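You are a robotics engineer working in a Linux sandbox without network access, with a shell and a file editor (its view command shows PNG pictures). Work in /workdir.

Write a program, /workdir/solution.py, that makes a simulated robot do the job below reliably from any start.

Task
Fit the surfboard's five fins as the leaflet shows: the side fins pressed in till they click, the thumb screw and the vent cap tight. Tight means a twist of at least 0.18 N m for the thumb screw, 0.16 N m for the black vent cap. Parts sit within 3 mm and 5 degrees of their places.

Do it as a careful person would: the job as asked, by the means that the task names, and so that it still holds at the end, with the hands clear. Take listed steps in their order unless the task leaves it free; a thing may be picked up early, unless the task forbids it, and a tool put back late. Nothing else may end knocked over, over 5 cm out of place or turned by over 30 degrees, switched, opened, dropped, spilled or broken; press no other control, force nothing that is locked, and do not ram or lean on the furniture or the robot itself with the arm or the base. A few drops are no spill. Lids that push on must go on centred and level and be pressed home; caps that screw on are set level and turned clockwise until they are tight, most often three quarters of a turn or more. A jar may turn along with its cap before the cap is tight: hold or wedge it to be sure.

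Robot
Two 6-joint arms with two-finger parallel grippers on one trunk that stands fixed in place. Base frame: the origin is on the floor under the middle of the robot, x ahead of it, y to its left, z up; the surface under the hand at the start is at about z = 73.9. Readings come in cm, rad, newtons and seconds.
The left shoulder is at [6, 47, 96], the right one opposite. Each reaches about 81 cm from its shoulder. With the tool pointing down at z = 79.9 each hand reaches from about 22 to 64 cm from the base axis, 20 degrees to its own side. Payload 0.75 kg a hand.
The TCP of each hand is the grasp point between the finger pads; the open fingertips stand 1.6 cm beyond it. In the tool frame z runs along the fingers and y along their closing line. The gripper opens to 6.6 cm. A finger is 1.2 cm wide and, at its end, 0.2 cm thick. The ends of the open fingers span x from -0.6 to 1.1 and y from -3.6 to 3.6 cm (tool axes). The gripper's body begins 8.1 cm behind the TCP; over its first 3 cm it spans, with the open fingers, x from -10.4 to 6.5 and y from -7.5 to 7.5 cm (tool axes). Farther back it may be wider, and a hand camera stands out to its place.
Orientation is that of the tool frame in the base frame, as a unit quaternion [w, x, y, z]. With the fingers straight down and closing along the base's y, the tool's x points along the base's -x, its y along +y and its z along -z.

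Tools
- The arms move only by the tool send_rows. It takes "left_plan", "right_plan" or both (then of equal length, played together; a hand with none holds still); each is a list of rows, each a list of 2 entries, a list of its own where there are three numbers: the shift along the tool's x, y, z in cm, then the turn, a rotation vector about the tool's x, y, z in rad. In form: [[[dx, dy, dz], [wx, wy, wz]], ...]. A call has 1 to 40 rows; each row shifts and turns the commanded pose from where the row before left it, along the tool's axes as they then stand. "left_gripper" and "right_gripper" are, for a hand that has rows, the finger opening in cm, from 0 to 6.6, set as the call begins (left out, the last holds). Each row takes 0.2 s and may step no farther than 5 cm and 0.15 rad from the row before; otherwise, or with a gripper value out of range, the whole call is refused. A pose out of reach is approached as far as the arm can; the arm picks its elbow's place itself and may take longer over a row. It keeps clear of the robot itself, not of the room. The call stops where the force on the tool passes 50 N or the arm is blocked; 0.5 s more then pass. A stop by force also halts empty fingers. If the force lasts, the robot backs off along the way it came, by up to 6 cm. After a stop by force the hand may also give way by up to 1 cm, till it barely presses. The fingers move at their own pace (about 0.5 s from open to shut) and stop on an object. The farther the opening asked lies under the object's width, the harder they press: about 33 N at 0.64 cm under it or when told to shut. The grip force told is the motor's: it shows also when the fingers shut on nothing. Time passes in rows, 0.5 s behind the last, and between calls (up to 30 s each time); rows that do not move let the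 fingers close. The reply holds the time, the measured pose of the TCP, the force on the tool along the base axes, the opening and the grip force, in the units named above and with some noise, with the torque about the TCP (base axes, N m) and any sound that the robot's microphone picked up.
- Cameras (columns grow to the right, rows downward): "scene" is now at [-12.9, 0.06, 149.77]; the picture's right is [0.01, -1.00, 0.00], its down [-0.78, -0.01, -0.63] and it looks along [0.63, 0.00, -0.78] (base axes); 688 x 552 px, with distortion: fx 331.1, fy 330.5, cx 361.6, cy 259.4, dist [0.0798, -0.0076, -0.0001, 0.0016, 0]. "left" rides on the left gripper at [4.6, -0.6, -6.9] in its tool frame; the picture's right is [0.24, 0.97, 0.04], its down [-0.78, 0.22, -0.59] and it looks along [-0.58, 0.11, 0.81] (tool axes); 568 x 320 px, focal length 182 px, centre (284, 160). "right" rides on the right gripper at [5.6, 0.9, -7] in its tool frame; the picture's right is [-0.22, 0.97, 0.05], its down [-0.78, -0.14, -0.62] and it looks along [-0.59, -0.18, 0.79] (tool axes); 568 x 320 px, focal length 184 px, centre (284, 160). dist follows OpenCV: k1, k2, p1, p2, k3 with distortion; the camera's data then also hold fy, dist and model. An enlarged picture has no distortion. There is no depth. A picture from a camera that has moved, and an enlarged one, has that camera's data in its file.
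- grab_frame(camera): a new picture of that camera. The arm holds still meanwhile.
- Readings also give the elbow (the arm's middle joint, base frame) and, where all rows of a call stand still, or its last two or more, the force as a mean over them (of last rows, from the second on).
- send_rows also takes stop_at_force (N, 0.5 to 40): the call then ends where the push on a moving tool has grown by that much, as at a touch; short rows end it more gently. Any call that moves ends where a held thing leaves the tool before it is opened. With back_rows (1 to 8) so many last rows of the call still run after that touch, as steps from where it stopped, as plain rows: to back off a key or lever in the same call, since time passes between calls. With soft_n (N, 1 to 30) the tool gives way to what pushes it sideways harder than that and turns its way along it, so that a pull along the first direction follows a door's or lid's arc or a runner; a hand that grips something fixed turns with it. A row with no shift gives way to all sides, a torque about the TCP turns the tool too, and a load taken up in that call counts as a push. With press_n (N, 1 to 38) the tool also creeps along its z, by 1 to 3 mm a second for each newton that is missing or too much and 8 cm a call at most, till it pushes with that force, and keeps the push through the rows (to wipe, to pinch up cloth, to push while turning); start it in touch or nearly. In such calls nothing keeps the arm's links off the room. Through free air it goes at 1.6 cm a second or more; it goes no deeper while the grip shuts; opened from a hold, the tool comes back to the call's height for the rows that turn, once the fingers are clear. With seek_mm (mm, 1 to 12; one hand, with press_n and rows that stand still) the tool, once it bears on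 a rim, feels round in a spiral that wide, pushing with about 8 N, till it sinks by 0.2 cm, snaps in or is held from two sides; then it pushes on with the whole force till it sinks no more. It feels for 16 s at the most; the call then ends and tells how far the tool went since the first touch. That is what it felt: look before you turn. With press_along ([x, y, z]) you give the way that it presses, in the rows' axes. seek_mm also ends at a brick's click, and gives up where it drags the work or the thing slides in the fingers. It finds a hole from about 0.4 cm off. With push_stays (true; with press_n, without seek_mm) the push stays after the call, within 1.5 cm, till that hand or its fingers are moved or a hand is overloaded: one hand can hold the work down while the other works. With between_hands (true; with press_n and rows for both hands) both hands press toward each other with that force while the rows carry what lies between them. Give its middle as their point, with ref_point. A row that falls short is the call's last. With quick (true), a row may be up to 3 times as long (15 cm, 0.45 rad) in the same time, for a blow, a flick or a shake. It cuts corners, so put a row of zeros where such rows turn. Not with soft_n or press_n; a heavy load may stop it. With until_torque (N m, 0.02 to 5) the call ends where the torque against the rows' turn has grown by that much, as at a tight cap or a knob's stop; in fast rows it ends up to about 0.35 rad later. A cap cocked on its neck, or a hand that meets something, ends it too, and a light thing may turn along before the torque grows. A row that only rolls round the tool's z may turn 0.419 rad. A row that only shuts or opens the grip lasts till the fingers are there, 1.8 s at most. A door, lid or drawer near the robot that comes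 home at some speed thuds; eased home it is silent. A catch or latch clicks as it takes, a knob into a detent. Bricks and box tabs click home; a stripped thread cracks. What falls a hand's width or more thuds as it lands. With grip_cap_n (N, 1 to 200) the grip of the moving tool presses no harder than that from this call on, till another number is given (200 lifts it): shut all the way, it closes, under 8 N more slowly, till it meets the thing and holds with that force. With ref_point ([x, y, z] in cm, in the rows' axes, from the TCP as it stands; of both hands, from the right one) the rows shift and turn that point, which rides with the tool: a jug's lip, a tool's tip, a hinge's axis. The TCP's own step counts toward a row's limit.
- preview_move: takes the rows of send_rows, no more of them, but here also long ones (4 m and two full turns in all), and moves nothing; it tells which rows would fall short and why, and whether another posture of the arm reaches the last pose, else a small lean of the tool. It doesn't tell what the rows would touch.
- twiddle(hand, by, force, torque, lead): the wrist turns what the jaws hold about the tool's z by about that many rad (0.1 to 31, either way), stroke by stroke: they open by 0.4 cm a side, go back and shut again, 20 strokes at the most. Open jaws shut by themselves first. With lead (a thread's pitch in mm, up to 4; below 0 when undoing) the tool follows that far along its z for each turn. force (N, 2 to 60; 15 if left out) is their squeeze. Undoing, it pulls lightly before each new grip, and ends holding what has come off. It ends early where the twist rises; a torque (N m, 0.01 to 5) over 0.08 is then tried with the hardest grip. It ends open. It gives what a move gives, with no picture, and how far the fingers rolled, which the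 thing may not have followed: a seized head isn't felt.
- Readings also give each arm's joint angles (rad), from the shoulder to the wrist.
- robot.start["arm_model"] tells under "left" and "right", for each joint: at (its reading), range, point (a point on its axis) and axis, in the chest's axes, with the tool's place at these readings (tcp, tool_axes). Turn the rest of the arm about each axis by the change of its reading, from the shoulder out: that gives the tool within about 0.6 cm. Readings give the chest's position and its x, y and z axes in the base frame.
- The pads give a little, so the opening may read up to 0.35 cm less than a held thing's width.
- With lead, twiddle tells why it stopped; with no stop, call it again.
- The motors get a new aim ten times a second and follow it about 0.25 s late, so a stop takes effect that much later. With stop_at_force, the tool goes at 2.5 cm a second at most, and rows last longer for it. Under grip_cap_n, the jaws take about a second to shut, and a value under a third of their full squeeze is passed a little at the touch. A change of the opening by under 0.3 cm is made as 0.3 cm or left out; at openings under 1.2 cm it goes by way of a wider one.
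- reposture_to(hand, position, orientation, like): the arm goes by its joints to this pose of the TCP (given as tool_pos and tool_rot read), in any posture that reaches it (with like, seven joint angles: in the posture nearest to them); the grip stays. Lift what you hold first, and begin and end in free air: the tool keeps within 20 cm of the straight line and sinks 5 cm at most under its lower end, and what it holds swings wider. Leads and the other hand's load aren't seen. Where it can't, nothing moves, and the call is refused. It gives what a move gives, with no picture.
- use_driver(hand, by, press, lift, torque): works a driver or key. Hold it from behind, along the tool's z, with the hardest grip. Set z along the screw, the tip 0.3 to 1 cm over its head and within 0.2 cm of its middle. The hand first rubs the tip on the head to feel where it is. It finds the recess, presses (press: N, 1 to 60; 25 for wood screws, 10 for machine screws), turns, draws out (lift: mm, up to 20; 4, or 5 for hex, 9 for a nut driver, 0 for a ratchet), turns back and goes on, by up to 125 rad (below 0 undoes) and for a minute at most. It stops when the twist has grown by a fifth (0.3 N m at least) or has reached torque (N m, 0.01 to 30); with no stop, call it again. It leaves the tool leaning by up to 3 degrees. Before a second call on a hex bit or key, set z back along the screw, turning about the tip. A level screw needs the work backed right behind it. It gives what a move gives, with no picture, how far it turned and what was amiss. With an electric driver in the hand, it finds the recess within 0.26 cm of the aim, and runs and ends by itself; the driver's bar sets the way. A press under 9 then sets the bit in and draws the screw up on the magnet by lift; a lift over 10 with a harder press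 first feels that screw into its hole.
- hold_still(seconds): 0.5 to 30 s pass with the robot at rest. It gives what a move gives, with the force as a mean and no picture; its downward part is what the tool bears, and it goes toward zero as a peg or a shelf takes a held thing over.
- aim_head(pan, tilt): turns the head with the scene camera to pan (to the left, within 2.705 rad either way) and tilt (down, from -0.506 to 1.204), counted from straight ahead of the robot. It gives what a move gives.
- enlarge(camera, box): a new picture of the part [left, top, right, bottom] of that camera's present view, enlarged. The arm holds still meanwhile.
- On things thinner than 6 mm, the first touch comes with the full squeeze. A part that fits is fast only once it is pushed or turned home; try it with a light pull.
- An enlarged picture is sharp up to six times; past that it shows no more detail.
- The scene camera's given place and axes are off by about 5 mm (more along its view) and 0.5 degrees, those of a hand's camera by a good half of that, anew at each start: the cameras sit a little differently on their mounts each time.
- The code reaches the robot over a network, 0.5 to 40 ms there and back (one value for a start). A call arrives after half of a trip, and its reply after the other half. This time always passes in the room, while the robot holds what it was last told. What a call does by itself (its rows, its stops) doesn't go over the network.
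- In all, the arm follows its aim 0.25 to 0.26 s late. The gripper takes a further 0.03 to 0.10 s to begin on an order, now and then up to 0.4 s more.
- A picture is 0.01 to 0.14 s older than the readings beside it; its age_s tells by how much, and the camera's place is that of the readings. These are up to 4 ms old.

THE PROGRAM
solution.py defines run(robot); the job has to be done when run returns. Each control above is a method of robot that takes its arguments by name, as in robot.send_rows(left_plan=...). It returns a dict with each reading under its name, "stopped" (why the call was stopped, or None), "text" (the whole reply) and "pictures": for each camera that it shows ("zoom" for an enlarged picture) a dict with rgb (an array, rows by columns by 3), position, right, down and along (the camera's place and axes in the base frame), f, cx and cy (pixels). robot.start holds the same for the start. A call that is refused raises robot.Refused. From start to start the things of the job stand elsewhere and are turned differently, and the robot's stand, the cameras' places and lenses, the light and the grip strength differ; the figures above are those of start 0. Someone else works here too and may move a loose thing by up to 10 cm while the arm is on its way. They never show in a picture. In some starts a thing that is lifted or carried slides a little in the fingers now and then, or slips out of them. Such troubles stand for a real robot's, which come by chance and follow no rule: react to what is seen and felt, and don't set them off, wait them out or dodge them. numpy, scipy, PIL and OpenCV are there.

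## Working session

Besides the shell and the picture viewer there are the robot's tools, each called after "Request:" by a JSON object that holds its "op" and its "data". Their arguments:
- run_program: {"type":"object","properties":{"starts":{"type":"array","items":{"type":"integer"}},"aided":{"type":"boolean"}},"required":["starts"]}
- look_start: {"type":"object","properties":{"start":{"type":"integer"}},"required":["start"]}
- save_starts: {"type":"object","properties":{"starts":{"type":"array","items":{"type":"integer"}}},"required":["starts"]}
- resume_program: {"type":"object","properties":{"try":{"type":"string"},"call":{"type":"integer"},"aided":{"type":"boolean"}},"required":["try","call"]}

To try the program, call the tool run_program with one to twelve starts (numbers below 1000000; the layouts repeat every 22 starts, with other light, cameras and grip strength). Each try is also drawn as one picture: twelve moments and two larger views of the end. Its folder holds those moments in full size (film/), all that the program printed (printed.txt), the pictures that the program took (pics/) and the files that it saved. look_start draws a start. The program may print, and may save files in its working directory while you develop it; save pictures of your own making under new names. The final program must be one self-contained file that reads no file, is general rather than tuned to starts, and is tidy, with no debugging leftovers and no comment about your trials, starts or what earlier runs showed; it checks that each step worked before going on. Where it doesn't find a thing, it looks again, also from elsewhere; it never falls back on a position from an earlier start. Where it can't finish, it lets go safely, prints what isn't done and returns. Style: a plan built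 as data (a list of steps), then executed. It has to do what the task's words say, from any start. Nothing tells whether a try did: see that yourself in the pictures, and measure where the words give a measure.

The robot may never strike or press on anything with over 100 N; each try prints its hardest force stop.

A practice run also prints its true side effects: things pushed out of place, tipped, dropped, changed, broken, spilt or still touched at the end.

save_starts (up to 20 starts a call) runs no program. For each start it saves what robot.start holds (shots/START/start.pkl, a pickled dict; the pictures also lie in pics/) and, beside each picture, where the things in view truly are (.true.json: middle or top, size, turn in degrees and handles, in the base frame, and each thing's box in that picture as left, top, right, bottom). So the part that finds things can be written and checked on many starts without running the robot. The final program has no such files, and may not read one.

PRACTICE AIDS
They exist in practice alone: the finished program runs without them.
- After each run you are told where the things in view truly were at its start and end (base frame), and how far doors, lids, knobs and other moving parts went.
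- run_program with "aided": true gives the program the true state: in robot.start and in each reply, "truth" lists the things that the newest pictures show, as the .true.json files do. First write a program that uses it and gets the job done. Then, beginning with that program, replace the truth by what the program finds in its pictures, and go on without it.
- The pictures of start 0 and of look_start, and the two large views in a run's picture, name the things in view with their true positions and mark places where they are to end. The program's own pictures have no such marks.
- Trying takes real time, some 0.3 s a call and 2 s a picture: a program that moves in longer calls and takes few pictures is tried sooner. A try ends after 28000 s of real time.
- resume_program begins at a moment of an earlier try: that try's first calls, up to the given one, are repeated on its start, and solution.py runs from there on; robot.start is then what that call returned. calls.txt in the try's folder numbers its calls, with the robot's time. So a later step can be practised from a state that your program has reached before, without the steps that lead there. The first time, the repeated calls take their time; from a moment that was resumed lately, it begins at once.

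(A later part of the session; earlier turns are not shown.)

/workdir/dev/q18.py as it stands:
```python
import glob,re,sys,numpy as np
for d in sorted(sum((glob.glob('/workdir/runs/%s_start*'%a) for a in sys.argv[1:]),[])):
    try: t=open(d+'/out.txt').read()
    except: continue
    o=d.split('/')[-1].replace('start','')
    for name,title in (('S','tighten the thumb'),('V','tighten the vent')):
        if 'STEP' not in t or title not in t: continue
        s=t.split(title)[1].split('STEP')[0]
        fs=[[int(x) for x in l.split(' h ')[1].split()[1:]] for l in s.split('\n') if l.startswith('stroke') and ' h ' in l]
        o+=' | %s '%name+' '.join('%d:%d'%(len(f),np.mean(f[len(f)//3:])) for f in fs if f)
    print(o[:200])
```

```bash
cd /workdir && cat src/50_fins.py; cat dev/build.sh
```

```text
# ---------------------------------------------------------------- fins

def by_faces(grip):
    """Whether a grip, which is the hand's pose in the fin's frame, closes on the fin's faces or on its edges."""
    return abs(grip[1, 1]) > .7


def opening_for(grip):
    return 3.2 if by_faces(grip) else 4.4


def tip_grip(shape, lean=55):
    return backed(hand_pose(shape.spot(.4, .76), 180, lean), .9)


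def all_grips(shape):
    """Grips on the faces from all sides, and on the edges of the tip for a fin that lies flat."""
    spots = [shape.spot(*shares) for shares in ((.4, .76), (.03, .43), (-.2, .15), (.27, .15))]
    faces = [backed(hand_pose(spot, yaw, lean), .9)
             for spot in spots for yaw in (0, 180) for lean in range(15, 360, 20)]
    edges = [frame(turn(side * np.pi / 2 * X), shape.spot(.55, .875))
             @ backed(hand_pose((.1 - shape.thick / 2) * Z, flip + side * 35, lean), 1.65)
             for side in (1, -1) for flip in (0, 180) for lean in (0, 12, -12, 24, -24, 36, -36)]
    return [grip for grip in faces + edges if clearance(grip, opening_for(grip), shape.points) > .25]


def apart(held, grip):
    """The distance between the hand that holds a fin and the one that comes to take it."""
    points = gripper_points(opening_for(grip))
    return min(clearance(backed(grip, back), opening_for(grip), carry(backed(held, gone), points))
               for back, gone in ((0, 0), (3, 0), (0, 3)))


class FinWork:
    """The right hand takes a fin out of the holder and passes it to the left, which fits it."""

    ROW = [("orange", -12), ("orange", -6), ("yellow", 0), ("yellow", 6), ("red", 12)]
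    HOLDER_HALF, HOLDER_HEIGHT = np.array([7.5, 15]), 2.6
    REACHES = (1.8, 1.2, .8, .5, .3, .15)   # how far off a loose fin's edges are sought, pass by pass

    def __init__(self, rig):
        self.rig, self.holder, self.slid = rig, None, 0
        self.fitted, self.clicks_before = rig.fitted, 0
        self.taken = None       # the fin that has left the holder and is not home yet
        self.clutter = np.zeros((0, 3))     # points all over what else stands on the bench

    def waiting(self):
        """The fins that are not in their boxes yet, with their poses in the holder; the last is next."""
        return [(Fin(name, self.rig.size, True), frame(place=self.rig.size * y * Y))
                for name, y in self.ROW[:len(self.ROW) - len(self.fitted)]]

    def standing(self):
        """The fins that stand in the holder or in their boxes, with their poses."""
        waiting = self.waiting()[:-1 if self.taken else None]
        return [*((shape, self.holder @ seat) for shape, seat in waiting),
                *((shape, self.rig.seat(box)) for box, shape in self.fitted.items())]

    def obstacles(self):
        """Points all over the fins and their holder."""
        top = self.rig.size * grid(-self.HOLDER_HALF, self.HOLDER_HALF, 0, 1.5).reshape(-1, 3)
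        return np.vstack([carry(self.holder, top), *(carry(pose, shape.filled()) for shape, pose in self.standing())])

    def find_holder(self):
        rig = self.rig
        places = grid((22, -38), (72, 22), rig.bench + self.HOLDER_HEIGHT * rig.size, .6).reshape(-1, 3)
        turns = turn(rad(np.arange(-150, -29, 4))[:, None] * Z)
        for picture in rig.surveys(np.r_[places - 8 * X, places + 15 * Z]):
            score, holder = search(self.waiting(), [picture], places[~rig.over_board(places, -2)], turns)[0]
            if score > .15:
                self.holder = holder
                with contextlib.suppress(Missing):
                    return self.see_waiting(0)
        raise Missing("no fins are to be seen in the holder")

    def see_waiting(self, index, arm=None):
        """The pose of a waiting fin, which must stand or lean near where the holder was last seen."""
        shape, seat = self.waiting()[index]
        body = Body(shape, self.holder @ seat, (.6, .6, .15, .04, .005, .04))
        leaning = [body.pose @ frame(turn(lean * X)) for lean in (.17, -.17)]
        pose = self.rig.measure(body, "in the holder", arm, guesses=leaning)
        self.holder = upright(np.r_[pose[:2, 3], self.holder[2, 3]], yaw_of(pose)) @ inv(seat)
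        return pose

    def find_fallen(self, shape, last):
        """The pose of a fin that has got loose at the last one, however it stands or lies."""
        rig, middle, near = self.rig, frame(place=-shape.spot(.1, .35)), last[:3, 3]
        levels = rig.bench + np.arange(.3, 17, .6)
        places = np.reshape([grid(near[:2] - 23, near[:2] + 23, level, .6) for level in levels], (-1, 3))
        angles = [(yaw, side * roll, pitch) for yaw in range(0, 360, 10) for side in (1, -1)
                  for roll in (6, 25, 45, 65, 87) for pitch in ((-8, 6, 35, 70, 100) if roll < 80 else (0,))]
        for arm in sorted(rig.arms.values(), key=lambda arm: norm(arm.shoulder - near)):
            rig.peer(arm, near)
            pictures = [rig.without_hands(rig.look(camera, places)) for camera in ("scene", arm.side)]
            for picture, (other, pose) in itertools.product(pictures, self.standing()):
                picture.hide(carry(pose, other.points))
            shown = [sample(blurred(np.nan_to_num(shape.likeness(each.rgb), nan=.3), 6), each.project(places))
                     for each in pictures]
            likely = places[np.argsort(np.nan_to_num(shown).prod(0))[-1500:]]
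            found = search([(shape, middle)], pictures, likely, Rotation.from_euler("ZXY", angles, True).as_matrix())
            found.sort(key=lambda each: each[0] * (norm(gap(last, each[1])[3:]) / 10 - 1))
            try:
                return self.see_fallen(shape, arm, *(pose @ middle for _, pose in found[:14]))
            except Missing:
                continue
            finally:
                rig.park(arm)
        raise Missing(f"the {shape.title} is lost")

    def see_fallen(self, shape, arm, pose, *guesses):
        spread, least = ((1., .2), .55) if guesses else ((.3, .03), .42)
        return self.rig.measure(Body(shape, pose, spread), "where it fell", arm, self.REACHES, least, guesses)

    def way_out(self, shape, pose):
        """The fin's poses out of its slot, out from under the board, and up."""
        risen = shifted(pose if tilt_of(pose) > .3 else upright(pose[:3, 3], yaw_of(pose)), (shape.depth + .7) * Z)
        ways = turn(np.arange(8)[:, None] * np.pi / 4 * Z) @ self.rig.board[:3, 0]
        for drawn in (shifted(risen, by * way) for by in itertools.count() for way in ways):
            if risen[2, 3] > self.rig.board[2, 3] or not self.rig.over_board(carry(drawn, shape.points), 1.5).any():
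                return [risen, drawn, shifted(drawn, 14 * Z)]

    def pick_grip(self, shape, pose, spare):
        """The right hand's leeway and pose at the tip of a fin that stands there."""
        hands = [pose @ tip_grip(shape, lean) for lean in (55, 60, 50, 65, 45, 70, 40)]
        return max(((min(.05, self.rig.right.leeway(hand, backed(hand, 5), spare=spare)), hand) for hand in hands),
                   key=lambda choice: choice[0])

    def grasp(self, fin, arm, grip, see):
        """Take hold of the fin; see() gives its pose once the hand is near."""
        over = self.rig.bench + (30 if self.taken else 22)
        arm.travel(backed(fin.pose @ grip, 6), over, opening_for(grip))
        for back in (5, 0):
            fin.put(see())
            arm.move(backed(fin.pose @ grip, back), 1., within=.15)
        fin.clasp(arm)
        if by_faces(grip) and arm.reading("width") > fin.shape.thick + .3:
            fin.release(opening_for(grip))
            raise Trouble(f"something else is caught with the {fin.shape.title}")
        return fin

    def grasp_waiting(self, index):
        rig = self.rig
        fin = Part(rig, Fin(self.waiting()[index][0].name, rig.size), self.see_waiting(index))
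        leeway, hand = self.pick_grip(fin.shape, fin.pose, .4)
        if leeway < 0:
            raise Trouble(f"the {fin.shape.title} is out of reach")
        return self.grasp(fin, rig.right, inv(fin.pose) @ hand, lambda: self.see_waiting(index, rig.right))

    def grasp_fallen(self, fin, wanted):
        """Take a fin that has got loose with the hand and the grip that lead most easily to the wanted one."""
        if len(self.waiting()) > 1:
            with contextlib.suppress(Missing):
                self.see_waiting(0)
        fin.put(self.find_fallen(fin.shape, fin.pose))
        obstacles, best = np.r_[self.obstacles(), self.clutter], (0, None, None)
        for arm, grip in itertools.product(self.rig.arms.values(), all_grips(fin.shape)):
            hand = fin.pose @ grip
            worth = (1 if by_faces(grip) else .7 * grip[1, 2] ** 2) * (1 - .2 * hand[2, 2])
            room = min(1, self.rig.room(arm, hand, opening_for(grip), obstacles), clearance(hand, 1.4, obstacles) - .3)
            if room * worth > best[0]:
                ease, passes = self.passes(fin.shape, arm, grip, wanted)
                best = max(best, (min(room, ease) * worth * .8 ** len(passes), arm, grip), key=lambda choice: choice[0])
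        _, arm, grip = best
        if arm is None:
            raise Trouble(f"the {fin.shape.title} lies out of reach")
        return self.grasp(fin, arm, grip, lambda: self.see_fallen(fin.shape, arm, fin.pose))

    def slide_holder(self, fin, by):
        """Slide the holder along its row by a fin that stands in it."""
        way = by * self.holder[:3, 1]
        fin.arm.move(shifted(fin.arm.pose(), way), .4)
        self.holder, self.slid = shifted(self.holder, way), self.slid + by

    def draw_near(self):
        """Bring the next fin within the right hand's reach."""
        arm, (shape, _), pose = self.rig.right, self.waiting()[-1], self.see_waiting(-1)
        if self.pick_grip(shape, pose, .9)[0] < 0:
            nearer = (by for by in range(12) if self.pick_grip(shape, shifted(pose, -by * pose[:3, 1]), 2.5)[0] > 0)
            by = next(nearer, 12)
            handle = self.grasp_waiting(0)
            self.slide_holder(handle, -by)
            handle.release(opening_for(handle.seat))
            arm.move(backed(arm.pose(), 6), 1.)
            self.rig.park(arm)
            self.find_holder()

    def pick(self, wanted):
        """Lift the next fin out of the holder, or from where it has fallen."""
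        if self.taken:
            fin = self.grasp_fallen(self.taken, wanted)
        else:
            self.find_holder()
            self.draw_near()
            fin = self.grasp_waiting(-1)
            if self.slid and len(self.waiting()) == 1:
                self.slide_holder(fin, -self.slid)
        self.rig.carried = self.taken = fin
        risen, drawn, high = map(fin.hand_for, self.way_out(fin.shape, fin.pose))
        fin.arm.move(risen, .4, within=.3)
        fin.arm.move(drawn, 1.)
        fin.arm.move(fin.arm.reachable(high), 2.)
        return fin

    def see_held(self, fin, viewer):
        """Measure how the fin sits in the hand; held by its faces, it can only slide and swing in the pads' plane."""
        if not by_faces(fin.seat):
            return fin.see_in_hand(viewer, (.5, .1), self.REACHES)
        normal = fin.seat[:3, 1] * np.sign(fin.seat[1, 1])
        fin.seat = frame(turn(np.cross(normal, Y)) @ fin.seat[:3, :3], fin.seat[:3, 3] * (1, 0, 1))
        if viewer is not fin.arm:
            return fin.see_in_hand(viewer, (.5, .1, .5, .015, .1, .015), self.REACHES)
        self.rig.locate(viewer)
        fin.see_in_hand(None, (.5, .02, .5, .005, .1, .005), self.REACHES)
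        body = Body(fin.shape, fin.pose, (.2, .1, .2, .008, .03, .008))
        fin.put(self.rig.measure(body, "in the hand", viewer, (.2, .15, .15)), viewer)

    def passes(self, shape, arm, held, wanted):
        """The room between the hands, and their grips as they pass the fin till the left has it as wanted."""
        if arm is self.rig.right and apart(held, wanted) > .3:
            return apart(held, wanted), [wanted]
        if arm is self.rig.left and norm(gap(held, wanted)[:3]) < 2 and norm(gap(held, wanted)[3:]) < .3:
            return np.inf, []
        last = [wanted] if arm is self.rig.left else [tip_grip(shape), wanted]
        choices = ((min(apart(held, grip), apart(grip, last[0])), [grip, *last])
                   for grip in all_grips(shape) if by_faces(grip))
        return max(choices, key=lambda choice: choice[0])

    def meeting(self, fin, grip):
        """The fin's pose between the hands, in which each comes at it from its own side."""
        rig, obstacles = self.rig, self.obstacles()
        grips = {fin.arm: inv(fin.seat), rig.other(fin.arm): grip}
        poses = []
        for height, ahead in itertools.product((18.5, 24, 30), (0, .3, .6)):
            ways = unit(np.array([(ahead, -.57, -.82), (ahead, .82, -.57)]))
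            axes = Rotation.align_vectors(ways, [grips[rig.left][:3, 2], grips[rig.right][:3, 2]])[0].as_matrix()
            middle = fin.shape.spot(0, .45)
            poses.append(frame(axes, (37, 6, rig.bench + height) + middle) @ frame(place=-middle))
        return max(poses, key=lambda pose: min(2, *(rig.room(arm, pose @ grips[arm], 3, obstacles) for arm in grips)))

    def hand_over(self, fin, grip):
        rig, giver, taker = self.rig, fin.arm, self.rig.other(fin.arm)
        meeting = self.meeting(fin, grip)
        giver.move(fin.hand_for(meeting), 2.)
        taker.travel(backed(meeting @ grip, 10), rig.bench + 29, opening_for(grip))
        self.see_held(fin, taker)
        taker.move(backed(fin.pose @ grip, 6), 1., within=.2)
        taker.move(fin.pose @ grip, 1.)
        self.see_held(fin, taker)
        taker.move(fin.pose @ grip, .5, within=.12)
        opening = opening_for(fin.seat)
        fin.clasp(taker)
        giver.grip(opening)
        giver.move(backed(giver.pose(), 7), 1.5)
        rig.park(giver)

    def lean_needed(self, pose, grip):
        """The least tilt of the fin toward the robot with which the left hand gets it to the pose."""
        for tilt in rad(np.arange(0, 25, .5)):
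            hand = pose @ frame(turn(X * tilt)) @ grip
            if self.rig.left.leeway(hand, shifted(hand, 2.5 * Z)) > 0:
                break
        return tilt

    def grip_for(self, shape, box):
        grips = [backed(hand_pose(shape.spot(.03, .43), 0, lean), .9) for lean in (35, 30, 40, 45, 50)]
        return min(grips, key=lambda grip: self.lean_needed(self.rig.seat(box), grip))

    def mouth(self, fin, box):
        """The pose in which the held fin's tab meets its slot."""
        seat = self.rig.seat(box)
        return seat @ frame(turn(X * self.lean_needed(seat, inv(fin.seat)))) @ frame(place=fin.shape.depth * Z)

    def set_in(self, fin, box):
        """Bring the tab over its slot and feel it in; if one end catches, try again nearer the other."""
        rig, arm, along = self.rig, self.rig.left, 0
        hand = fin.hand_for(self.mouth(fin, box))
        arm.travel(shifted(hand, 2 * Z), hand[2, 3] + 15 * rig.size)
        self.see_held(fin, arm)
        for spread in (.2, .3, .4):
            arm.move(fin.hand_for(shifted(self.mouth(fin, box), .9 * Z)), .5, within=.12)
            self.see_held(fin, arm)
            mouth = self.mouth(fin, box) @ frame(place=along * X)
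            arm.move(fin.hand_for(shifted(mouth, .3 * Z)), .5, within=.08)
            enough = .45 - tilt_of(mouth) / 2       # a leaning tab wedges early
            if fin.feel_in(mouth, enough, spread):
                fin.sink(mouth, fin.shape.depth + .2)
                self.see_held(fin, arm)
                beside = carry(inv(rig.seat(box)) @ fin.pose, -fin.shape.depth * Z)[1]
                pitch = gap(frame(), inv(mouth) @ fin.pose)[4]
                if self.clicked or (abs(beside) < .25 and abs(pitch) < rad(3) and fin.depth(mouth) > enough - .07):
                    return mouth
                along += np.clip(3 * pitch, -.15, .15)
            fin.lift_off(mouth, .9)
        raise Trouble(f"the {fin.shape.title} does not go into its box")

    @property
    def clicked(self):
        return self.rig.link.clicks > self.clicks_before

    def let_stand(self, fin, box):
        """Let go of the fin in its slot; one that leans is nudged upright with the open fingers."""
        arm, seat = self.rig.left, self.rig.seat(box)
        hand, leans = arm.pose(), tilt_of(fin.pose) > .03
        between = carry(shifted(seat, (fin.pose - seat)[2, 3] * Z) @ inv(fin.seat), Z)
        opening = opening_for(fin.seat)
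        fin.release(1.7)
        if leans:
            turns = (turn(seat[:3, 0] * more) @ hand[:3, :3] for more in rad(np.arange(0, 15, .5)))
            goals = (frame(axes, between - axes[:, 2]) for axes in turns)
            arm.move(next((goal for goal in goals if arm.leeway(goal) > 0), hand), .2, within=.12)
        arm.grip(opening)
        back = np.cross(seat[:3, 1], np.cross(seat[:3, 1], arm.pose()[:3, 2]))
        arm.move(arm.reachable(shifted(arm.pose(), 7 * back), 0), 1.)

    def insert(self, box):
        """Bring the next fin and stand it in its box."""
        rig, (shape, _) = self.rig, self.waiting()[-1]
        if rig.carried or not self.taken or not self.stands(self.misfit(shape, box)):
            wanted = self.grip_for(shape, box)
            fin = rig.carried or self.pick(wanted)
            if not by_faces(fin.seat):
                self.see_held(fin, fin.arm)
            for grip in self.passes(fin.shape, fin.arm, inv(fin.seat), wanted)[1]:
                self.hand_over(fin, grip)
            self.clicks_before = rig.link.clicks
            mouth = self.set_in(fin, box)
            for force in (5,) if box == "centre" or tilt_of(mouth) > .03 else (5, 10, 15, 20):
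                if not self.clicked:
                    fin.bear(mouth, force, .1)
            self.let_stand(fin, box)
        self.fitted[box], self.taken = shape, None

    def misfit(self, shape, box):
        """How far the fin in the box is shifted along and turned about each of its axes, or None if none is there."""
        body = Body(shape, self.rig.seat(box), (.1, .03, .5, .03, .05, .01))
        leaning = [body.pose @ frame(turn(lean * X), .4 * Z) for lean in (.15, -.15)]
        self.rig.park(self.rig.left)
        with contextlib.suppress(Missing):
            pose = self.rig.measure(body, "in its box", None, (1.2, .8, .5, .3, .15), guesses=leaning)
            return abs(gap(frame(), inv(self.rig.seat(box)) @ pose))

    @staticmethod
    def stands(misfit):
        """Whether a fin is so far in its slot that a press from above takes it home."""
        return misfit is not None and (misfit < (.5, .4, 1.1, rad(14), rad(5), rad(4))).all()

    def press_on_top(self, shape, box, forces):
        """Press the fin down with the shut fingers on its edge above the tab, till it clicks."""
        arm, seat, spot = self.rig.left, self.rig.seat(box), shape.spot(.14, .805)
        hands = [seat @ hand_pose(spot, -90, -lean) @ frame(place=(-.3, 0, -1.65)) for lean in range(40)]
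        hand = max(hands, key=lambda each: min(.08, arm.leeway(each, shifted(each, 3 * Z))))
        arm.travel(shifted(hand, 3 * Z), hand[2, 3] + 5, 0)
        arm.move(shifted(hand, .9 * Z), .5, within=.08)
        for force in (0, 0, 1, 2, *forces):
            if not self.clicked and arm.reading("contact_force")[2] < 38:
                arm.bear([shifted(hand, (arm.pose()[2, 3] - hand[2, 3] - .2) * Z)], force, carry(seat, spot))
        arm.relax()
        arm.move(shifted(hand, 3 * Z), 1.)

    def press_home(self, box, clicks):
        """Make sure that the fin is all the way in and, if its box has a catch, that this has clicked."""
        if box not in self.fitted:
            self.insert(box)
        shape = self.fitted[box]
        for presses in range(3):
            misfit = self.misfit(shape, box)
            if not self.stands(misfit):
                break
            if norm(misfit[:3]) < .3 and norm(misfit[3:]) < rad(4) and (self.clicked or presses == 2 or not clicks):
                return
            if presses < 2:
                self.clicks_before = self.rig.link.clicks
                self.press_on_top(shape, box, range(5, 36 if clicks else 16, 5))
        del self.fitted[box]
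        self.taken = Part(self.rig, Fin(shape.name, shape.size), self.rig.seat(box))
        raise Trouble(f"the {shape.title} is not home")


#!/bin/bash
# build.sh [experiment.py [checkpoint]]  -> dev build ;  build.sh final -> clean build
cd /workdir
if [ "$1" = final ]; then cat src/[0-9]*.py > solution.py
else (cat src/[0-9]*.py; [ -n "$1" ] && cat "$1"; cat dev/dbg.py; [ -n "$2" ] && echo "CK='$(cat $2)'" || echo "CK=None") > solution.py; fi
(cat src/[0-9]*.py) > dev/lib.py
python -c "import ast;ast.parse(open('solution.py').read())"
```

```bash
cd /workdir && awk '/set the far front/,/#1422/' runs/054_start143/out.txt | cut -c1-160 | head -150; cat src/45_part.py
```

```text
STEP #1104 set the far front fin in
take #1119 orange right [-4.2 -0.04 8.88][179.9 55.2 179.9] 0.55
drawn 0.00
held #1126 orange slid [ 0.11 -0.18 0.02][-0.2 -0.1 0.3] local [ 0.02 -0.03 -0.09] 1 [0.82 0.74] [0.82 0.74]
held #1131 orange slid [ 0.01 -0.19 0.02][-0.3 -0.2 0.1] local [ 0.05 0.05 -0.1 ] 1 [0.72 0.64] [0.72 0.64]
take #1135 orange left [-2.82 0.02 4.4 ][ 0.2 -35.2 -180. ] 0.55
held #1143 orange slid [-0.01 -0.01 0.03][ 0.1 0.3 -0.3] local None 1 [0.88] [0.88]
held #1150 orange slid [-0.01 0.03 0.09][ 0.4 -0.2 0.1] local None 1 [0.88] [0.88]
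#1164 f 0 [ 0.05 -0.15 -0.21][ 0.1 -0.4 -0.2] F [7 0 6]
#1165 f 0 [ 0. -0.38 -0.35][-0.4 -0.4 -0.4] F [5 0 3]
#1166 f 0 [ 0.06 -0.39 -0.37][-0.4 -0.5 -0.3] F [6 0 5]
sink orange True 0.37
#1167 f 0 [ 0.07 -0.39 -0.37][-0.4 -0.5 -0.3] F [3 0 5]
#1168 f 2.50 [ 0.08 -0.39 -0.36][-0.4 -0.4 -0.3] F [-7 -1 3]
#1169 f 5.00 [ 0.08 -0.4 -0.38][-0.5 -0.5 -0.2] F [ 9 0 12]
sink orange False 0.38
held #1171 orange slid [ 0.01 0.02 -0.11][ 0.2 -5.9 0.2] local None 1 [0.73] [0.73]
held #1180 orange slid [ 0.01 -0.02 0.08][-0.2 -0.1 -0.2] local None 1 [0.88] [0.88]
#1190 f 0 [-0.1 -0.02 -0.08][-0.1 0.1 0.1] F [12 1 -1]
#1191 f 0 [ 0.07 0.04 -0.14][-0.1 -0.2 0.2] F [-5 1 2]
#1192 f 2.50 [ 0.01 0.07 -0.46][ 0.1 -0.1 0.1] F [3 0 1]
sink orange True 0.46
#1193 f 0 [-0. 0.07 -0.52][ 0. -0.1 0. ] F [-1 0 1]
#1194 f 2.50 [ 0.06 0.08 -0.54][-0.2 -0.2 0.1] F [-3 1 5]
sink orange False 0.54
held #1196 orange slid [ 0.16 0.03 -0.21][ 0.2 -1.7 0.4] local None 41 [0.54] [0.63]
held #1208 orange slid [-0.09 0.04 0.28][ 0.4 -6.8 0.4] local None 1 [0.84] [0.84]
#1218 f 0 [-0.07 0.11 -0.02][ 0.3 0.2 -0.1] F [10 0 -2]
#1219 f 0 [ 0.02 0.11 -0.17][-0.2 -0.1 -0. ] F [-3 0 2]
#1220 f 0 [ 0.04 0.18 -0.28][-0.1 -0.2 0. ] F [-2 0 2]
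#1221 f 0 [ 0.06 0.18 -0.38][ 0. -0.2 0. ] F [-2 0 2]
sink orange True 0.38
#1222 f 0 [ 0.06 0.16 -0.39][-0.1 -0.2 0. ] F [-3 1 2]
#1223 f 2.50 [ 0.12 0.14 -0.42][-0.5 -0.4 0.1] F [ 6 2 10]
sink orange False 0.42
held #1225 orange slid [ 0.1 0.04 -0.19][ 0.2 -1.8 0.5] local None 41 [0.54] [0.63]
TROUBLE #1229 the orange fin does not go into its box ['insert', 'g', 'set_in']
held #1239 orange slid [0. 0.02 0.18][0.2 1.7 0.3] local None 1 [0.87] [0.87]
held #1249 orange slid [-0.04 0.01 -0.02][0.1 0. 0.1] local None 1 [0.87] [0.87]
#1263 f 0 [0.01 0.03 0.22][ 0.1 -0.1 -0.1] F [2 0 1]
#1264 f 0 [0.02 0.02 0.14][ 0. -0.2 -0. ] F [1 0 1]
#1265 f 0 [ 0. -0.07 -0.1 ][ 0.1 -0.1 0.1] F [3 1 1]
#1266 f 0 [ 0.06 -0.06 -0.31][-0. -0.1 0.1] F [-9 -2 0]
#1267 f 0 [ 0.07 -0.06 -0.35][ 0.1 -0.3 -0.1] F [1 0 2]
sink orange True 0.35
#1268 f 0 [ 0.06 -0.07 -0.37][ 0. -0.3 -0.1] F [1 0 1]
#1269 f 2.50 [ 0.1 -0.05 -0.48][-0.3 -0.2 -0.1] F [-7 -1 6]
#1270 f 2.50 [ 0.09 -0.07 -0.49][-0.4 -0.4 -0. ] F [10 1 1]
#1271 f 5.00 [ 0.07 -0.08 -0.5 ][-0.4 -0.3 -0.1] F [-5 0 10]
sink orange False 0.50
held #1273 orange slid [ 0.21 0.04 -0.21][ 0.2 -1.7 0.5] local None 41 [0.58] [0.63]
held #1285 orange slid [-0.09 -0.03 0.24][-0.2 1.1 -0.3] local None 1 [0.85] [0.85]
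#1293 f 0 [-0.04 -0.02 -0.19][-0. 0.3 0. ] F [-7 0 2]
#1294 f 0 [ 0.03 -0.01 -0.19][-0. -0.2 -0.3] F [ 4 0 -2]
#1295 f 2.50 [ 0.1 0.01 -0.17][ 0.1 -0.4 -0.2] F [7 1 0]
#1296 f 5.00 [ 0.06 -0.02 -0.53][ 0.3 -0.2 -0. ] F [ 8 -1 0]
sink orange True 0.53
#1297 f 0 [ 0.09 -0.04 -0.57][-0.5 0. -0.1] F [1 1 5]
sink orange False 0.57
held #1299 orange slid [ 0.13 0.02 -0.27][ 0.2 -1.7 0.2] local None 41 [0.61] [0.62]
held #1310 orange slid [-0.11 -0.06 0.11][-0.4 1.2 -0.7] local None 1 [0.84] [0.84]
#1317 f 0 [-0.11 -0.01 -0.11][-0.1 0.3 -0.1] F [-4 0 1]
#1318 f 0 [-0.05 0.02 -0.44][-0.1 0.1 -0.1] F [1 0 1]
sink orange True 0.44
#1319 f 0 [-0.03 -0.01 -0.49][-0.4 -0. -0.1] F [1 1 5]
#1320 f 2.50 [-0.03 -0.02 -0.52][-0.7 -0. 0. ] F [ 5 1 10]
sink orange False 0.52
held #1322 orange slid [ 0.16 0.02 -0.21][ 0.2 -1.9 0.2] local None 41 [0.64] [0.64]
TROUBLE #1326 the orange fin does not go into its box ['insert', 'g', 'set_in']
held #1336 orange slid [-0.22 -0.04 0.22][-0.3 1.2 -0.4] local None 1 [0.86] [0.86]
held #1341 orange slid [-0.05 -0.04 -0.06][-0.3 -0.1 -0.5] local None 1 [0.86] [0.86]
#1354 f 0 [0.09 0.05 0.02][-0.1 -0.2 -0.2] F [-8 -1 3]
#1355 f 0 [0.09 0.05 0.03][-0. -0.2 -0.1] F [ 9 1 -1]
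#1356 f 2.50 [ 0.06 0.08 -0.04][ 0.1 -0.5 -0.1] F [ 6 0 -2]
#1357 f 5.00 [-0.04 -0.05 -0.5 ][ 0.1 0.1 -0.1] F [-2 0 5]
sink orange True 0.50
#1358 f 0 [ 0. -0.06 -0.52][-0.2 -0.1 -0.1] F [0 1 3]
#1359 f 2.50 [ 0.04 -0.08 -0.52][-0.7 -0.3 -0.1] F [3 2 8]
sink orange False 0.52
held #1361 orange slid [ 0.17 0.02 -0.18][ 0.2 -1.7 0.1] local None 41 [0.6] [0.62]
held #1372 orange slid [-0.16 -0.04 0.16][-0.3 1.1 -0.4] local None 1 [0.85] [0.85]
#1387 f 0 [-0. 0.04 -0.42][ 0.1 -0.3 -0.1] F [-4 0 1]
sink orange True 0.42
#1388 f 0 [ 0.04 0. -0.48][-0.4 -0.2 -0. ] F [5 2 6]
sink orange False 0.48
held #1390 orange slid [ 0.21 0.03 -0.24][ 0.2 -1.7 0.3] local None 41 [0.62] [0.62]
held #1402 orange slid [-0.02 0.03 0.17][0.2 1.2 0.4] local None 1 [0.87] [0.87]
#1410 f 0 [0.11 0.02 0.22][ 0.3 -0.5 -0.1] F [2 0 2]
#1411 f 0 [-0.02 -0.02 -0.12][-0.3 0.1 -0.2] F [-8 -1 2]
#1412 f 0 [ 0.08 -0.02 -0.09][ 0.1 -0.5 -0.1] F [ 9 1 -2]
#1413 f 2.50 [ 0.03 0.05 -0.44][-0.3 -0.1 -0.2] F [-9 -1 4]
sink orange True 0.44
#1414 f 0 [ 0.06 0.05 -0.45][ 0. -0.1 -0.1] F [ 9 1 -3]
#1415 f 2.50 [ 0.12 0.05 -0.43][ 0. -0.4 0.1] F [ 8 1 -1]
#1416 f 5.00 [ 0.11 0.05 -0.43][-0.2 -0.5 -0. ] F [-5 0 7]
sink orange False 0.43
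held #1418 orange slid [ 0.17 0.04 -0.25][ 0.2 -1.5 0.5] local None 41 [0.6] [0.6]
TROUBLE #1422 the orange fin does not go into its box ['insert', 'g', 'set_in']
# ---------------------------------------------------------------- handling

class Part:
    """A loose thing: where it stands, or where it sits in the hand that holds it."""

    def __init__(self, rig, shape, pose):
        self.rig, self.shape, self.arm, self.seat = rig, shape, None, pose

    @property
    def pose(self):
        return self.arm.pose() @ self.seat if self.arm else self.seat

    def put(self, pose, arm=None):
        self.arm, self.seat = arm, inv(arm.pose()) @ pose if arm else pose

    def hand_for(self, pose):
        """Where the hand has to be for the part to have that pose."""
        return pose @ inv(self.seat)

    def is_in(self, arm):
        return arm.reading("width") > .6 * self.shape.thick

    def check_hold(self, arm):
        if not self.is_in(arm):
            raise Trouble(f"the {arm.side} hand does not hold the {self.shape.title}")

    def see_in_hand(self, viewer, spread, reaches, least=.42):
        """Measure how the part sits in the fingers, in which it may have slid or swung."""
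        self.check_hold(self.arm)
        pads = backed(self.arm.pose(), -1)
        slides = [*itertools.product((0, reaches[0], -reaches[0]), (0, reaches[0], -reaches[0]), (0, .2, -.2)),
                  *((0, 0, way * swing) for swing in np.arange(.4, 1.7, .2) for way in (1, -1))]
        guesses = [pads @ frame(turn(swing * Y), (x, 0, z)) @ inv(pads) @ self.pose for x, z, swing in slides]
        body = Body(self.shape, self.pose, spread)
        self.put(self.rig.measure(body, "in the hand", viewer, reaches, least, guesses[1:]), self.arm)

    def clasp(self, arm):
        pose = self.pose
        arm.grip(0)
        self.check_hold(arm)
        self.put(pose, arm)

    def release(self, opening):
        arm, self.rig.carried = self.arm, None
        self.put(self.pose)
        arm.relax()
        arm.grip(opening)

    def depth(self, mouth):
        """How far the part is below the pose in which it just meets its hole."""
        return mouth[2, 3] - self.pose[2, 3]

    def bear(self, mouth, force, deeper, aside=(0, 0)):
        goal = shifted(mouth, np.r_[aside, -self.depth(mouth) - deeper])
        self.arm.bear([self.hand_for(goal)], force, mouth[:3, 3] - self.shape.depth * Z)
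        self.check_hold(self.arm)

    def sink(self, mouth, enough, aside=(0, 0)):
        """Lower the part lightly till it rests on something; tell whether it has sunk enough first."""
        force = 0
        for _ in range(16):
            before = self.depth(mouth)
            self.bear(mouth, force, .25, aside)
            if self.depth(mouth) > enough:
                return True
            if self.depth(mouth) < before + .08:
                force += 2.5
                if force > 5 or self.arm.reading("contact_force")[2] > 5:
                    break
        return False

    def feel_in(self, mouth, enough, spread):
        """Lower the part into its hole; where it meets the rim, try again beside that."""
        angles = 2.4 * np.arange(8)
        for aside in spread * np.linspace(0, 1, 8)[:, None] * np.c_[np.cos(angles), np.sin(angles)]:
            self.arm.move(self.hand_for(shifted(mouth, np.r_[aside, -self.depth(mouth)])), .3, within=.07)
            if self.sink(mouth, enough, aside):
                return True
            self.bear(mouth, 0, -.25, aside)
        return False

    def lift_off(self, mouth, height):
        self.arm.relax()
        self.arm.move(shifted(self.arm.pose(), (self.depth(mouth) + height) * Z), .4)

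    def set_down(self, goal):
        """Lower the part till it rests at about that pose, and let go."""
        self.arm.travel(self.arm.reachable(self.hand_for(shifted(goal, 1.5 * Z)), 0), self.rig.board[2, 3] + 18)
        self.sink(frame(goal[:3, :3], np.r_[self.pose[:2, 3], goal[2, 3]]), 1.5)
        self.release(min(6.6, self.shape.thick + 2))
```

```bash
cd /workdir && grep -H "in far front" runs/04[2349]_*/out.txt runs/054_*/out.txt | awk '{print $1, $NF}' | sort -k2 -n | tail -22; cd dev; python q18.py 054 2>&1 | tail -30 | cut -c1-200
```

```text
runs/043_start105/out.txt:in 4.00
runs/042_start92/out.txt:in 5.00
runs/044_start114/out.txt:in 5.00
runs/049_start127/out.txt:in 5.00
runs/054_start136/out.txt:in 5.50
runs/044_start109/out.txt:in 6.00
runs/049_start131/out.txt:in 6.50
runs/043_start108/out.txt:in 7.00
runs/054_start140/out.txt:in 8.00
runs/042_start96/out.txt:in 8.50
runs/043_start98/out.txt:in 9.00
runs/044_start120/out.txt:in 9.00
runs/043_start99/out.txt:in 9.50
runs/049_start121/out.txt:in 9.50
runs/054_start142/out.txt:in 10.00
runs/054_start143/out.txt:in 11.00
runs/044_start113/out.txt:in 12.00
runs/054_start135/out.txt:in 12.00
runs/042_start91/out.txt:in 12.50
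runs/042_start81/out.txt:in 13.50
runs/043_start103/out.txt:in 13.50
runs/049_start125/out.txt:in 14.50
054_133 | S 60:16 60:31 28:36 | V 48:42
054_134 | S 56:19 60:33 14:38 | V 51:40
054_135 | S 28:16 60:27 50:34 | V 2:35 35:46
054_136 | S 60:21 58:35 | V 52:38
054_137 | S 60:20 60:33 13:37 | V 43:43
054_138 | S 60:16 60:25 38:23 39:25 28:26 10:27 | V 52:33
054_139 | S 60:22 60:34 8:37 | V 47:43
054_140 | S 43:18 58:26 40:29 43:22 23:27 | V 60:32 16:34
054_141 | S 60:19 60:26 43:28 43:28 | V 48:39
054_142 | S 38:18 60:28 46:30 16:34 | V 45:41
054_143 | S 60:18 40:22 45:20 51:20 25:21 43:26 17:28 | V 60:34 3:36
054_154 | S 60:17 60:33 20:34 | V 38:43
```

```bash
cd /workdir && for f in runs/04[2349]_*/out.txt runs/054_*/out.txt; do awk -v f=$(basename $(dirname $f)) '/STEP.*set the far front/{on=1;n=0} /STEP.*press the far front/{on=0} on&&/^sink orange False/{s=$4;fresh=1;next} on&&/^held/&&fresh{n++;h=$0;fresh=0} on&&/^#/{fresh=0} on&&/^in far front/{if($5>3){sub(/local.*/,"",h);sub(/held #[0-9]* orange slid/,"",h);print f, "tilt",$5,"tries",n,"sunk",s,h}}' $f; done
```

```text
042_start81 tilt 13.50 tries 1 sunk 0.49  [-0.01 0.02 -0.07][ 0.3 -0.2 0.1] 
042_start83 tilt 4.00 tries 1 sunk 1.20  [-0.09 -0.01 -0.06][-0.1 -0.4 -0.1] 
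042_start91 tilt 12.50 tries 1 sunk 0.48  [-0.05 0.01 0.05][ 0.1 0. -0. ] 
042_start92 tilt 5.00 tries 1 sunk 0.96  [ 0.01 -0.01 -0.01][-0.1 -0.1 -0. ] 
042_start96 tilt 8.50 tries 1 sunk 0.68  [ 0.01 -0.01 -0.03][-0.1 -0.4 -0.1] 
043_start103 tilt 13.50 tries 5 sunk 0.54  [-0. 0.01 -0.05][ 0.1 -0.6 0.1] 
043_start105 tilt 4.00 tries 1 sunk 1.05  [-0.01 0.01 -0.03][ 0.1 -0.1 0.1] 
043_start108 tilt 7.00 tries 1 sunk 0.65  [-0.06 -0.03 0.01][-0.2 0.1 -0.4] 
043_start98 tilt 9.00 tries 1 sunk 0.61  [-0.01 -0. -0.02][-0.1 -0.2 0.1] 
043_start99 tilt 9.50 tries 1 sunk 0.60  [-0.07 -0.02 0. ][-0.2 -0.1 -0.1] 
044_start109 tilt 6.00 tries 1 sunk 0.81  [-0.02 -0.02 -0.01][-0.1 -0.2 -0.2] 
044_start113 tilt 12.00 tries 1 sunk 0.61  [-0.02 0.01 -0.04][-0. -0.2 0.1] 
044_start114 tilt 5.00 tries 1 sunk 0.98  [-0.03 -0.01 -0.05][-0.1 -0.2 -0. ] 
044_start117 tilt 3.50 tries 1 sunk 1.19  [ 0. -0.02 -0.03][-0.1 -0.3 -0.3] 
044_start120 tilt 9.00 tries 1 sunk 0.68  [ 0.05 -0.01 -0.02][ 0. -0.1 -0.1] 
049_start121 tilt 9.50 tries 1 sunk 0.61  [-0.05 -0.02 -0.05][-0.1 -0.1 -0.3] 
049_start125 tilt 14.50 tries 9 sunk 0.54  [ 0.2 0.03 -0.2 ][ 0.3 -1.9 0.3] 
049_start127 tilt 5.00 tries 1 sunk 1.05  [-0.01 -0.02 -0.11][-0.1 -0.1 -0.2] 
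049_start131 tilt 6.50 tries 1 sunk 0.89  [ 0.09 -0.01 -0.08][-0. -0.4 -0.2] 
054_start135 tilt 12.00 tries 1 sunk 0.51  [-0.04 -0. 0.05][ 0. -0.1 -0.1] 
054_start136 tilt 5.50 tries 1 sunk 0.88  [-0.1 -0.02 0. ][-0.1 0.2 -0.2] 
054_start140 tilt 8.00 tries 1 sunk 0.74  [ 0.03 0.02 -0.1 ][ 0.2 -0.3 0.2] 
054_start142 tilt 10.00 tries 1 sunk 0.52  [-0.07 -0.01 0. ][-0.1 -0.4 -0.1] 
054_start143 tilt 11.00 tries 11 sunk 0.44  [-0.05 0.02 -0.04][ 0.1 -1.2 0.2] 
```

```bash
cd /workdir && cat dev/e5.py | head -80; for f in runs/054_*/out.txt; do echo -n "$(basename $(dirname $f)) "; grep "^final" $f | awk '{printf "%s ", $NF}'; echo; done
```

```text
def _wrap(cls,name,after):
    f=getattr(cls,name)
    def g(s,*a,**k):
        v=f(s,*a,**k); after(s,v,*a,**k); return v
    setattr(cls,name,g)
_wrap(Part,'bear',lambda s,v,mouth,force,deeper,aside=(0,0): dbg('#%d'%SPY.n,'f',force,np.array(aside) if any(aside) else '',g6(gap(mouth,s.pose)),'F',np.round(s.arm.reading('contact_force')).astype(int)))
_wrap(Part,'sink',lambda s,v,mouth,*a: dbg('sink',s.shape.name,v,s.depth(mouth)))
_wrap(Part,'clasp',lambda s,v,arm: dbg('take #%d'%SPY.n,s.shape.name,arm.side,p6(s.seat),arm.reading('width')))
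def _stroke(s,knob,hold,torque,f=KnobWork.stroke):
    felt=s.felt; n,p,q=len(felt),knob.pose[:3,3],knob.arm.joints()[5]; f(s,knob,hold,torque); dbg('stroke',q-knob.arm.joints()[5],carry(inv(knob.arm.pose()),p),'h',s.height-s.rig.board[2,3],*[round(100*x) for x in felt[n:]])
KnobWork.stroke=_stroke
def _sih(s,viewer,*a,f=Part.see_in_hand):
    b=s.seat; n=len(_fits); f(s,viewer,*a); dbg('held #%d'%SPY.n,s.shape.name,'slid',g6(gap(frame(place=Z),s.seat@inv(b)@frame(place=Z))),'local',viewer and viewer.local[:3],len(_fits)-n,*[np.array(list(x['bodies'][0][6].values())) for x in (_fits[n],max(_fits[n:],key=lambda x:sum(x['bodies'][0][6].values())))])
Part.see_in_hand=_sih
_wrap(KnobWork,'plan_move',lambda s,v,*a: dbg('plan',v[0],p6(v[1]),carry(inv(s.rig.board),v[2][:3,3])))
_wrap(FinWork,'set_in',lambda s,v,fin,box: dbg('in',box,'tilt',np.degrees(tilt_of(v))))
_wrap(FinWork,'way_out',lambda s,v,*a: dbg('drawn',norm(gap(v[0],v[1])[:3])))
_wrap(FinWork,'misfit',lambda s,v,shape,box: dbg('final',box,v is not None and g6(v),s.clicked))
_pt=FinWork.press_on_top
def _press(s,*a):
    b=Arm.bear
    def bb(arm,goals,force,point): b(arm,goals,force,point); dbg('top',force,(arm.pose()@frame(place=(.3,0,1.65)))[:3,3]-point,arm.reading('contact_force'))
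    Arm.bear=bb
    try: _pt(s,*a)
    finally: Arm.bear=b
FinWork.press_on_top=_press
def _gr(s,fin,arm,grip,see,f=FinWork.grasp):
    if s.taken:
        h=fin.pose@grip; T=min((t for t in SPY.truth if fin.shape.name in t['name']),key=lambda t:norm(t['centre']-carry(fin.pose,fin.shape.spot(.1,.4))),default=None) if SPY.truth else None; p=fin.shape.points
        dbg('FALLEN',p6(fin.pose),T and (carry(fin.pose,(p.min(0)+p.max(0))/2)-T['centre']),arm.side,'F' if by_faces(grip) else 'E',np.degrees(np.arccos(-h[2,2])),s.rig.room(arm,h,opening_for(grip),s.obstacles()))
    return f(s,fin,arm,grip,see)
FinWork.grasp=_gr
def run(robot):
    if CK: r,w,k,first=restore()
    else: r=Rig(robot); w=FinWork(r); k=KnobWork(r,w); first=0
    for i,(title,action,args) in list(enumerate(make_plan(r,w,k)))[first:]:
        if i>3: ck(title[:22],r,w,k,i)
        def act(*a):
            try: action(*a)
            except Trouble as t: dbg('TROUBLE #%d'%SPY.n,t,[f.name for f in _tb.extract_tb(t.__traceback__)][1:]); raise
        dbg('STEP #%d'%SPY.n,title)
        if not carry_out(r,title,act,args): let_go(r,w); print('GAVE UP',title); return dbg('GAVE UP')
        if i==2: show_cal(r)
    dbg('DONE'); print('DONE')
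054_start133 False True True True True 
054_start134 False True True True True 
054_start135 False True True False True True 
054_start136 False True True False True True 
054_start137 False True True True True 
054_start138 False True True True True 
054_start139 False True True True True 
054_start140 False True True False True True 
054_start141 False True True True True 
054_start142 False False True True False True True 
054_start143 False False True True False True True 
054_start154 False True True True True 
```

```bash
cd /workdir && cat dev/ld.py dev/dbg.py | cut -c1-240; sed -n 1,80p src/37_shapes.py
```

```text
from lib import *
import pickle
np.set_printoptions(precision=3,suppress=True,linewidth=220)
def load(run):
    import glob; return pickle.load(open(glob.glob(f'/workdir/runs/{run}/log.pkl')[0] if glob.glob(f'/workdir/runs/{run}/log.pkl') else glob.glob(f'/workdir/runs/{run}*/log.pkl')[0],'rb'))
def pic(L,n,pose=None):
    name,kw,r=L['log'][n-1]
    d=dict(list(r['pictures'].values())[0]); d['rgb']=cv2.imdecode(d['rgb'],1)
    p=Picture(kw['camera'],d); p.n=n
    if pose is not None: p.pose=pose
    return p
def g6(v): return str(np.asarray(v[:3]).round(2)) + str(np.degrees(v[3:]).round(1))
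def p6(M): return str(M[:3, 3].round(2)) + str(Rotation.from_matrix(M[:3, :3]).as_euler('ZYX', True).round(1))
def save(name,ims,cols=2,sc=1):
    ims=[np.nan_to_num(i).clip(0,255).astype(np.uint8) for i in ims]
    H=max(i.shape[0] for i in ims);W=max(i.shape[1] for i in ims)
    ims=[cv2.copyMakeBorder(i,0,H-i.shape[0],0,W-i.shape[1],0) for i in ims]
    while len(ims)%cols: ims.append(ims[0]*0)
    im=np.vstack([np.hstack(ims[i:i+cols]) for i in range(0,len(ims),cols)])[...,::-1]
    if sc!=1: im=cv2.resize(im,None,fx=sc,fy=sc,interpolation=cv2.INTER_AREA)
    cv2.imwrite('/workdir/pics/'+name,im)
def draw(p,bodies,reach=None,sc=1):
    im=cv2.resize(p.rgb,None,fx=sc,fy=sc,interpolation=cv2.INTER_CUBIC).clip(0,255).astype(np.uint8)
    for b in bodies:
        pts,n=b.shape.outline(carry(inv(b.pose),p.pose[:3,3])); W=carry(b.pose,pts)
        ok=np.ones(len(W),bool)
        if reach: ok=find_edges(p,W,n@b.pose[:3,:3].T,reach,b.shape.fitting)[0]
        for u,o in zip(np.clip(p.project(W),-99,9999),ok): cv2.circle(im,tuple((((u+.5)*sc-.5)*16).astype(int)),14,(0,255,0) if o else (0,0,255),-1,cv2.LINE_AA,4)
    return im
def ckload(run,which=0):
    import glob,io,zlib,base64,lib
    class U(pickle.Unpickler):
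        def persistent_load(s,k): return None if k in('NONE','SPY') else getattr(lib,k)
    f=sorted(glob.glob(f'/workdir/runs/{run}/ck_*'),key=lambda x:int(x.split('ck_')[1].split('_')[0]))[which]
    return U(io.BytesIO(zlib.decompress(base64.b64decode(open(f,'rb').read())))).load()[1]


# ================= development only
import pickle as _pk, time as _time, os as _os, traceback as _tb
np.set_printoptions(precision=2, suppress=True, linewidth=250)
_out = None
def dbg(*a):
    global _out
    if _out is None: _out = open('out.txt', 'w')
    print(' '.join(' '.join(('%.2f' % x) if isinstance(x, float) else str(x) for x in a).split()), file=_out, flush=True)
def g6(v): return str(np.asarray(v[:3])) + str(np.degrees(v[3:]).round(1))
def p6(M): return str(M[:3, 3]) + str(Rotation.from_matrix(M[:3, :3]).as_euler('ZYX', True).round(1))
class Spy:
    def __init__(s, robot):
        s._r = robot; s.start = robot.start; s.Refused = robot.Refused; s.n = 0; s.truth = robot.start.get('truth'); s.log = []
    def __getattr__(s, name):
        def call(**kw):
            r = getattr(s._r, name)(**kw); s.n += 1
            if r.get('truth') is not None: s.truth = r['truth']
            k = dict(r); k['pictures'] = {c: {a: (cv2.imencode('.jpg', b, [cv2.IMWRITE_JPEG_QUALITY, 97, cv2.IMWRITE_JPEG_SAMPLING_FACTOR, cv2.IMWRITE_JPEG_SAMPLING_FACTOR_444])[1] if a == 'rgb' else b) for a, b in p.items()} for c, p in r.
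            s.log.append((name, kw, k))
            if name not in ('grab_frame', 'enlarge'):
                extra = [l for l in r['text'].split('\n') if not l.startswith(('left_', 'right_', 'chest', 'head', 'clock', 'left joints', 'right joints'))]
                if extra: dbg('   #%d' % s.n, name, extra)
            return r
        return call
SPY = None
_fit = fit_outlines
_fits = []
def fit_outlines(pictures, bodies, reaches, camera_spread=None):
    before = [p.pose for p in pictures]; start = [b.pose for b in bodies]
    cams = _fit(pictures, bodies, reaches, camera_spread)
    if SPY: _fits.append(dict(n=SPY.n, pics=[(p.n, p.camera, b, p.pose) for p, b in zip(pictures, before)], reaches=reaches, cs=camera_spread,
        bodies=[(type(b.shape).__name__, getattr(b.shape, 'name', '')+'!'*getattr(b.shape,'seated',0), getattr(b.shape, 'size', None), s0, b.pose, b.spread, dict(b.seen)) for b, s0 in zip(bodies, start)]))
    return cams
_pi = Picture.__init__
def _pinit(s, camera, data): _pi(s, camera, data); s.n = SPY.n if SPY else 0
Picture.__init__ = _pinit
_bi = Boxes.__init__
def _binit(s, size): _bi(s, size); s.size = size
Boxes.__init__ = _binit
def st(arm, tag=''):
    dbg('#%d' % SPY.n, tag, arm.side[0], arm.pose()[:3, 3], 'lead', (arm.lead * 1e3).round().astype(int), 'F', arm.reading('contact_force'), 'T', arm.reading('ft_torque'), 'w', arm.reading('width'), arm.reading('finger_force'))
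def tr(name):
    return [(t['centre'], t.get('yaw'), t.get('tilt'), t['foot_top_z']) for t in (SPY.truth or []) if name in t['name']]
_run = run
def run(robot):
    global SPY
    SPY = Spy(robot)
    try: _run(SPY)
    except Exception: dbg(_tb.format_exc()); print(_tb.format_exc().strip().split(chr(10))[-1])
    finally:
        dbg('cpu', _time.process_time()); _pk.dump(dict(start=robot.start, log=SPY.log, fits=_fits), open('log.pkl', 'wb'))
def show_cal(r,full=False):
    dbg('size',round(r.size,4)*100,'board',p6(r.board),'bench',r.bench,'head',r.errors[5:11])
    for s,a in r.arms.items(): dbg(s,'off',np.degrees(a.offset),'flex',np.degrees(a.flex),'eye',g6(gap(r.told_eyes[s],a.eye)))
    res=[]
    for camera,joints,pose,w in r.sightings:
        arm=r.arms.get(camera); e=arm.forward(joints+arm.hidden(joints))@arm.eye if arm else r.head
        m=gap(e,r.board@frame(pose[:3,:3],pose[:3,3]*r.size)); res.append('%s%.1f'%(camera[0],norm(w@m)))
    dbg('res',*res)
import io as _io, base64 as _b64, zlib as _zl
class _P(_pk.Pickler):
    def persistent_id(s, o):
        if isinstance(o, Spy): return 'SPY'
        if isinstance(o, type) and globals().get(o.__name__) is o and o.__module__ == __name__: return o.__name__
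        if isinstance(o, np.ndarray) and o.ndim == 3 and o.size > 1e5: return 'NONE'
class _U(_pk.Unpickler):
    def persistent_load(s, k): return None if k == 'NONE' else globals()[k]
def ck(tag, *objs):
    f = _io.BytesIO(); _P(f).dump((SPY.n + SPY.base, objs)); open('ck_%d_%s.bin' % (SPY.n + SPY.base, tag.replace(' ', '_')), 'wb').write(_b64.b64encode(_zl.compress(f.getvalue())))
def restore():
    SPY.base, objs = _U(_io.BytesIO(_zl.decompress(_b64.b64decode(CK)))).load(); return objs
Spy.base = 0
def rim(line, across, half, radius=0., step=.3):
    """Both edges of a slab's rim: rows of place, outward normal, face normal and rounding."""
    rows = []
    for start, end in itertools.pairwise(np.asarray(line, float)):
        outward, count = unit(np.cross(end - start, across)), int(norm(end - start) / step) + 1
        for k, side in itertools.product(range(count), (1, -1)):
            place = start + (end - start) * (k + .5) / count - radius * outward + side * (half - radius) * across
            rows.append([*place, *outward, *(side * across), radius])
    return rows


def ring(middle, radius, count=24):
    angles = np.linspace(0, 2 * np.pi, count + 1)[:, None]
    return middle + radius / np.cos(np.pi / count) * (np.cos(angles) * X + np.sin(angles) * Y)


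def ramp(values, zero, one):
    return np.clip((values - zero) / (one - zero), 0, 1)


def weighted_median(values, weights):
    order = np.argsort(values)
    return values[order[np.searchsorted(np.cumsum(weights[order]), weights.sum() / 2)]]


def hue_purity_light(colours):
    red, green, blue = np.moveaxis(colours, -1, 0)
    light = colours.max(-1)
    hue = np.degrees(np.arctan2(3 ** .5 * (green - blue), 2 * red - green - blue))
    return hue, (light - colours.min(-1)) / (light + 8), light


class Solid:
    """A shape given by its edges."""

    ROUGH = .02         # how far its outline may be off
    CREASES = False     # whether edges inside its outline show too

    def __init__(self, name, size, edges):
        self.name, self.size = name, size
        edges = np.array(edges)
        self.points, self.rounding = size * edges[:, :3], size * edges[:, 9]
        self.outward, self.faces = edges[:, 3:6], edges[:, 6:9]

    def outline(self, eye):
        """The points of the outline seen from eye, and their normals across the view."""
        rim_seen, face_seen = (((eye - self.points) * normals).sum(1) - self.rounding
                               for normals in (self.outward, self.faces))
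        shown = (rim_seen * face_seen < 0) | (self.CREASES & (face_seen > 0))
        normals = unit(np.cross(eye - self.points, np.cross(self.outward, self.faces)))
        away = self.outward + (rim_seen * face_seen < 0)[:, None] * self.faces
        normals *= np.sign((normals * away).sum(1))[:, None]
        return (self.points + self.rounding[:, None] * normals)[shown], normals[shown]

    def fitting(self, inside, outside):
        return ramp(norm(inside - outside, axis=-1), 4, 24)

    def standing_out(self, inside, outside):
        """Rate an outline by the likenesses on its two sides."""
        return inside - outside


class Fin(Solid):
    """The origin is the middle of the tab's top."""

    # The blade's outline from the foot of its leading edge on, in shares of its base and height.
    BLADE = np.array([(-.491, 0), (-.128, .56), (-.065, .646), (.018, .726), (.113, .791), (.51, .988),
                      (.574, 1.001), (.649, .986), (.736, .927), (.735, .882), (.581, .742), (.523, .658),
                      (.454, .462), (.436, .376), (.436, .278), (.488, 0)])
    # Base, height, thickness, and the tab's length, depth and thickness.
    KINDS = {"red": [12.63, 13.33, .79, 11.07, 1.58, .65], "orange": [10.89, 11.06, .645, 6.9, 1.4, .45],
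             "yellow": [8.24, 8.4, .645, 4.9, 1.4, .45]}
    HUES = {"red": (-25, 15), "orange": (5, 32), "yellow": (35, 65)}
    PLATE = -11, -5.1, .89, .38     # of the red fin: from, to, half width, thickness

    def __init__(self, name, size, seated=False):
        base, height, thick, length, depth, tab = self.KINDS[name]
        end = 0 if seated else length / 2
        edges = rim(np.insert([(-end, 0), *(self.BLADE * (base, height)), (end, 0)], 1, 0, 1), Y, thick / 2, .19)
        if not seated:
```

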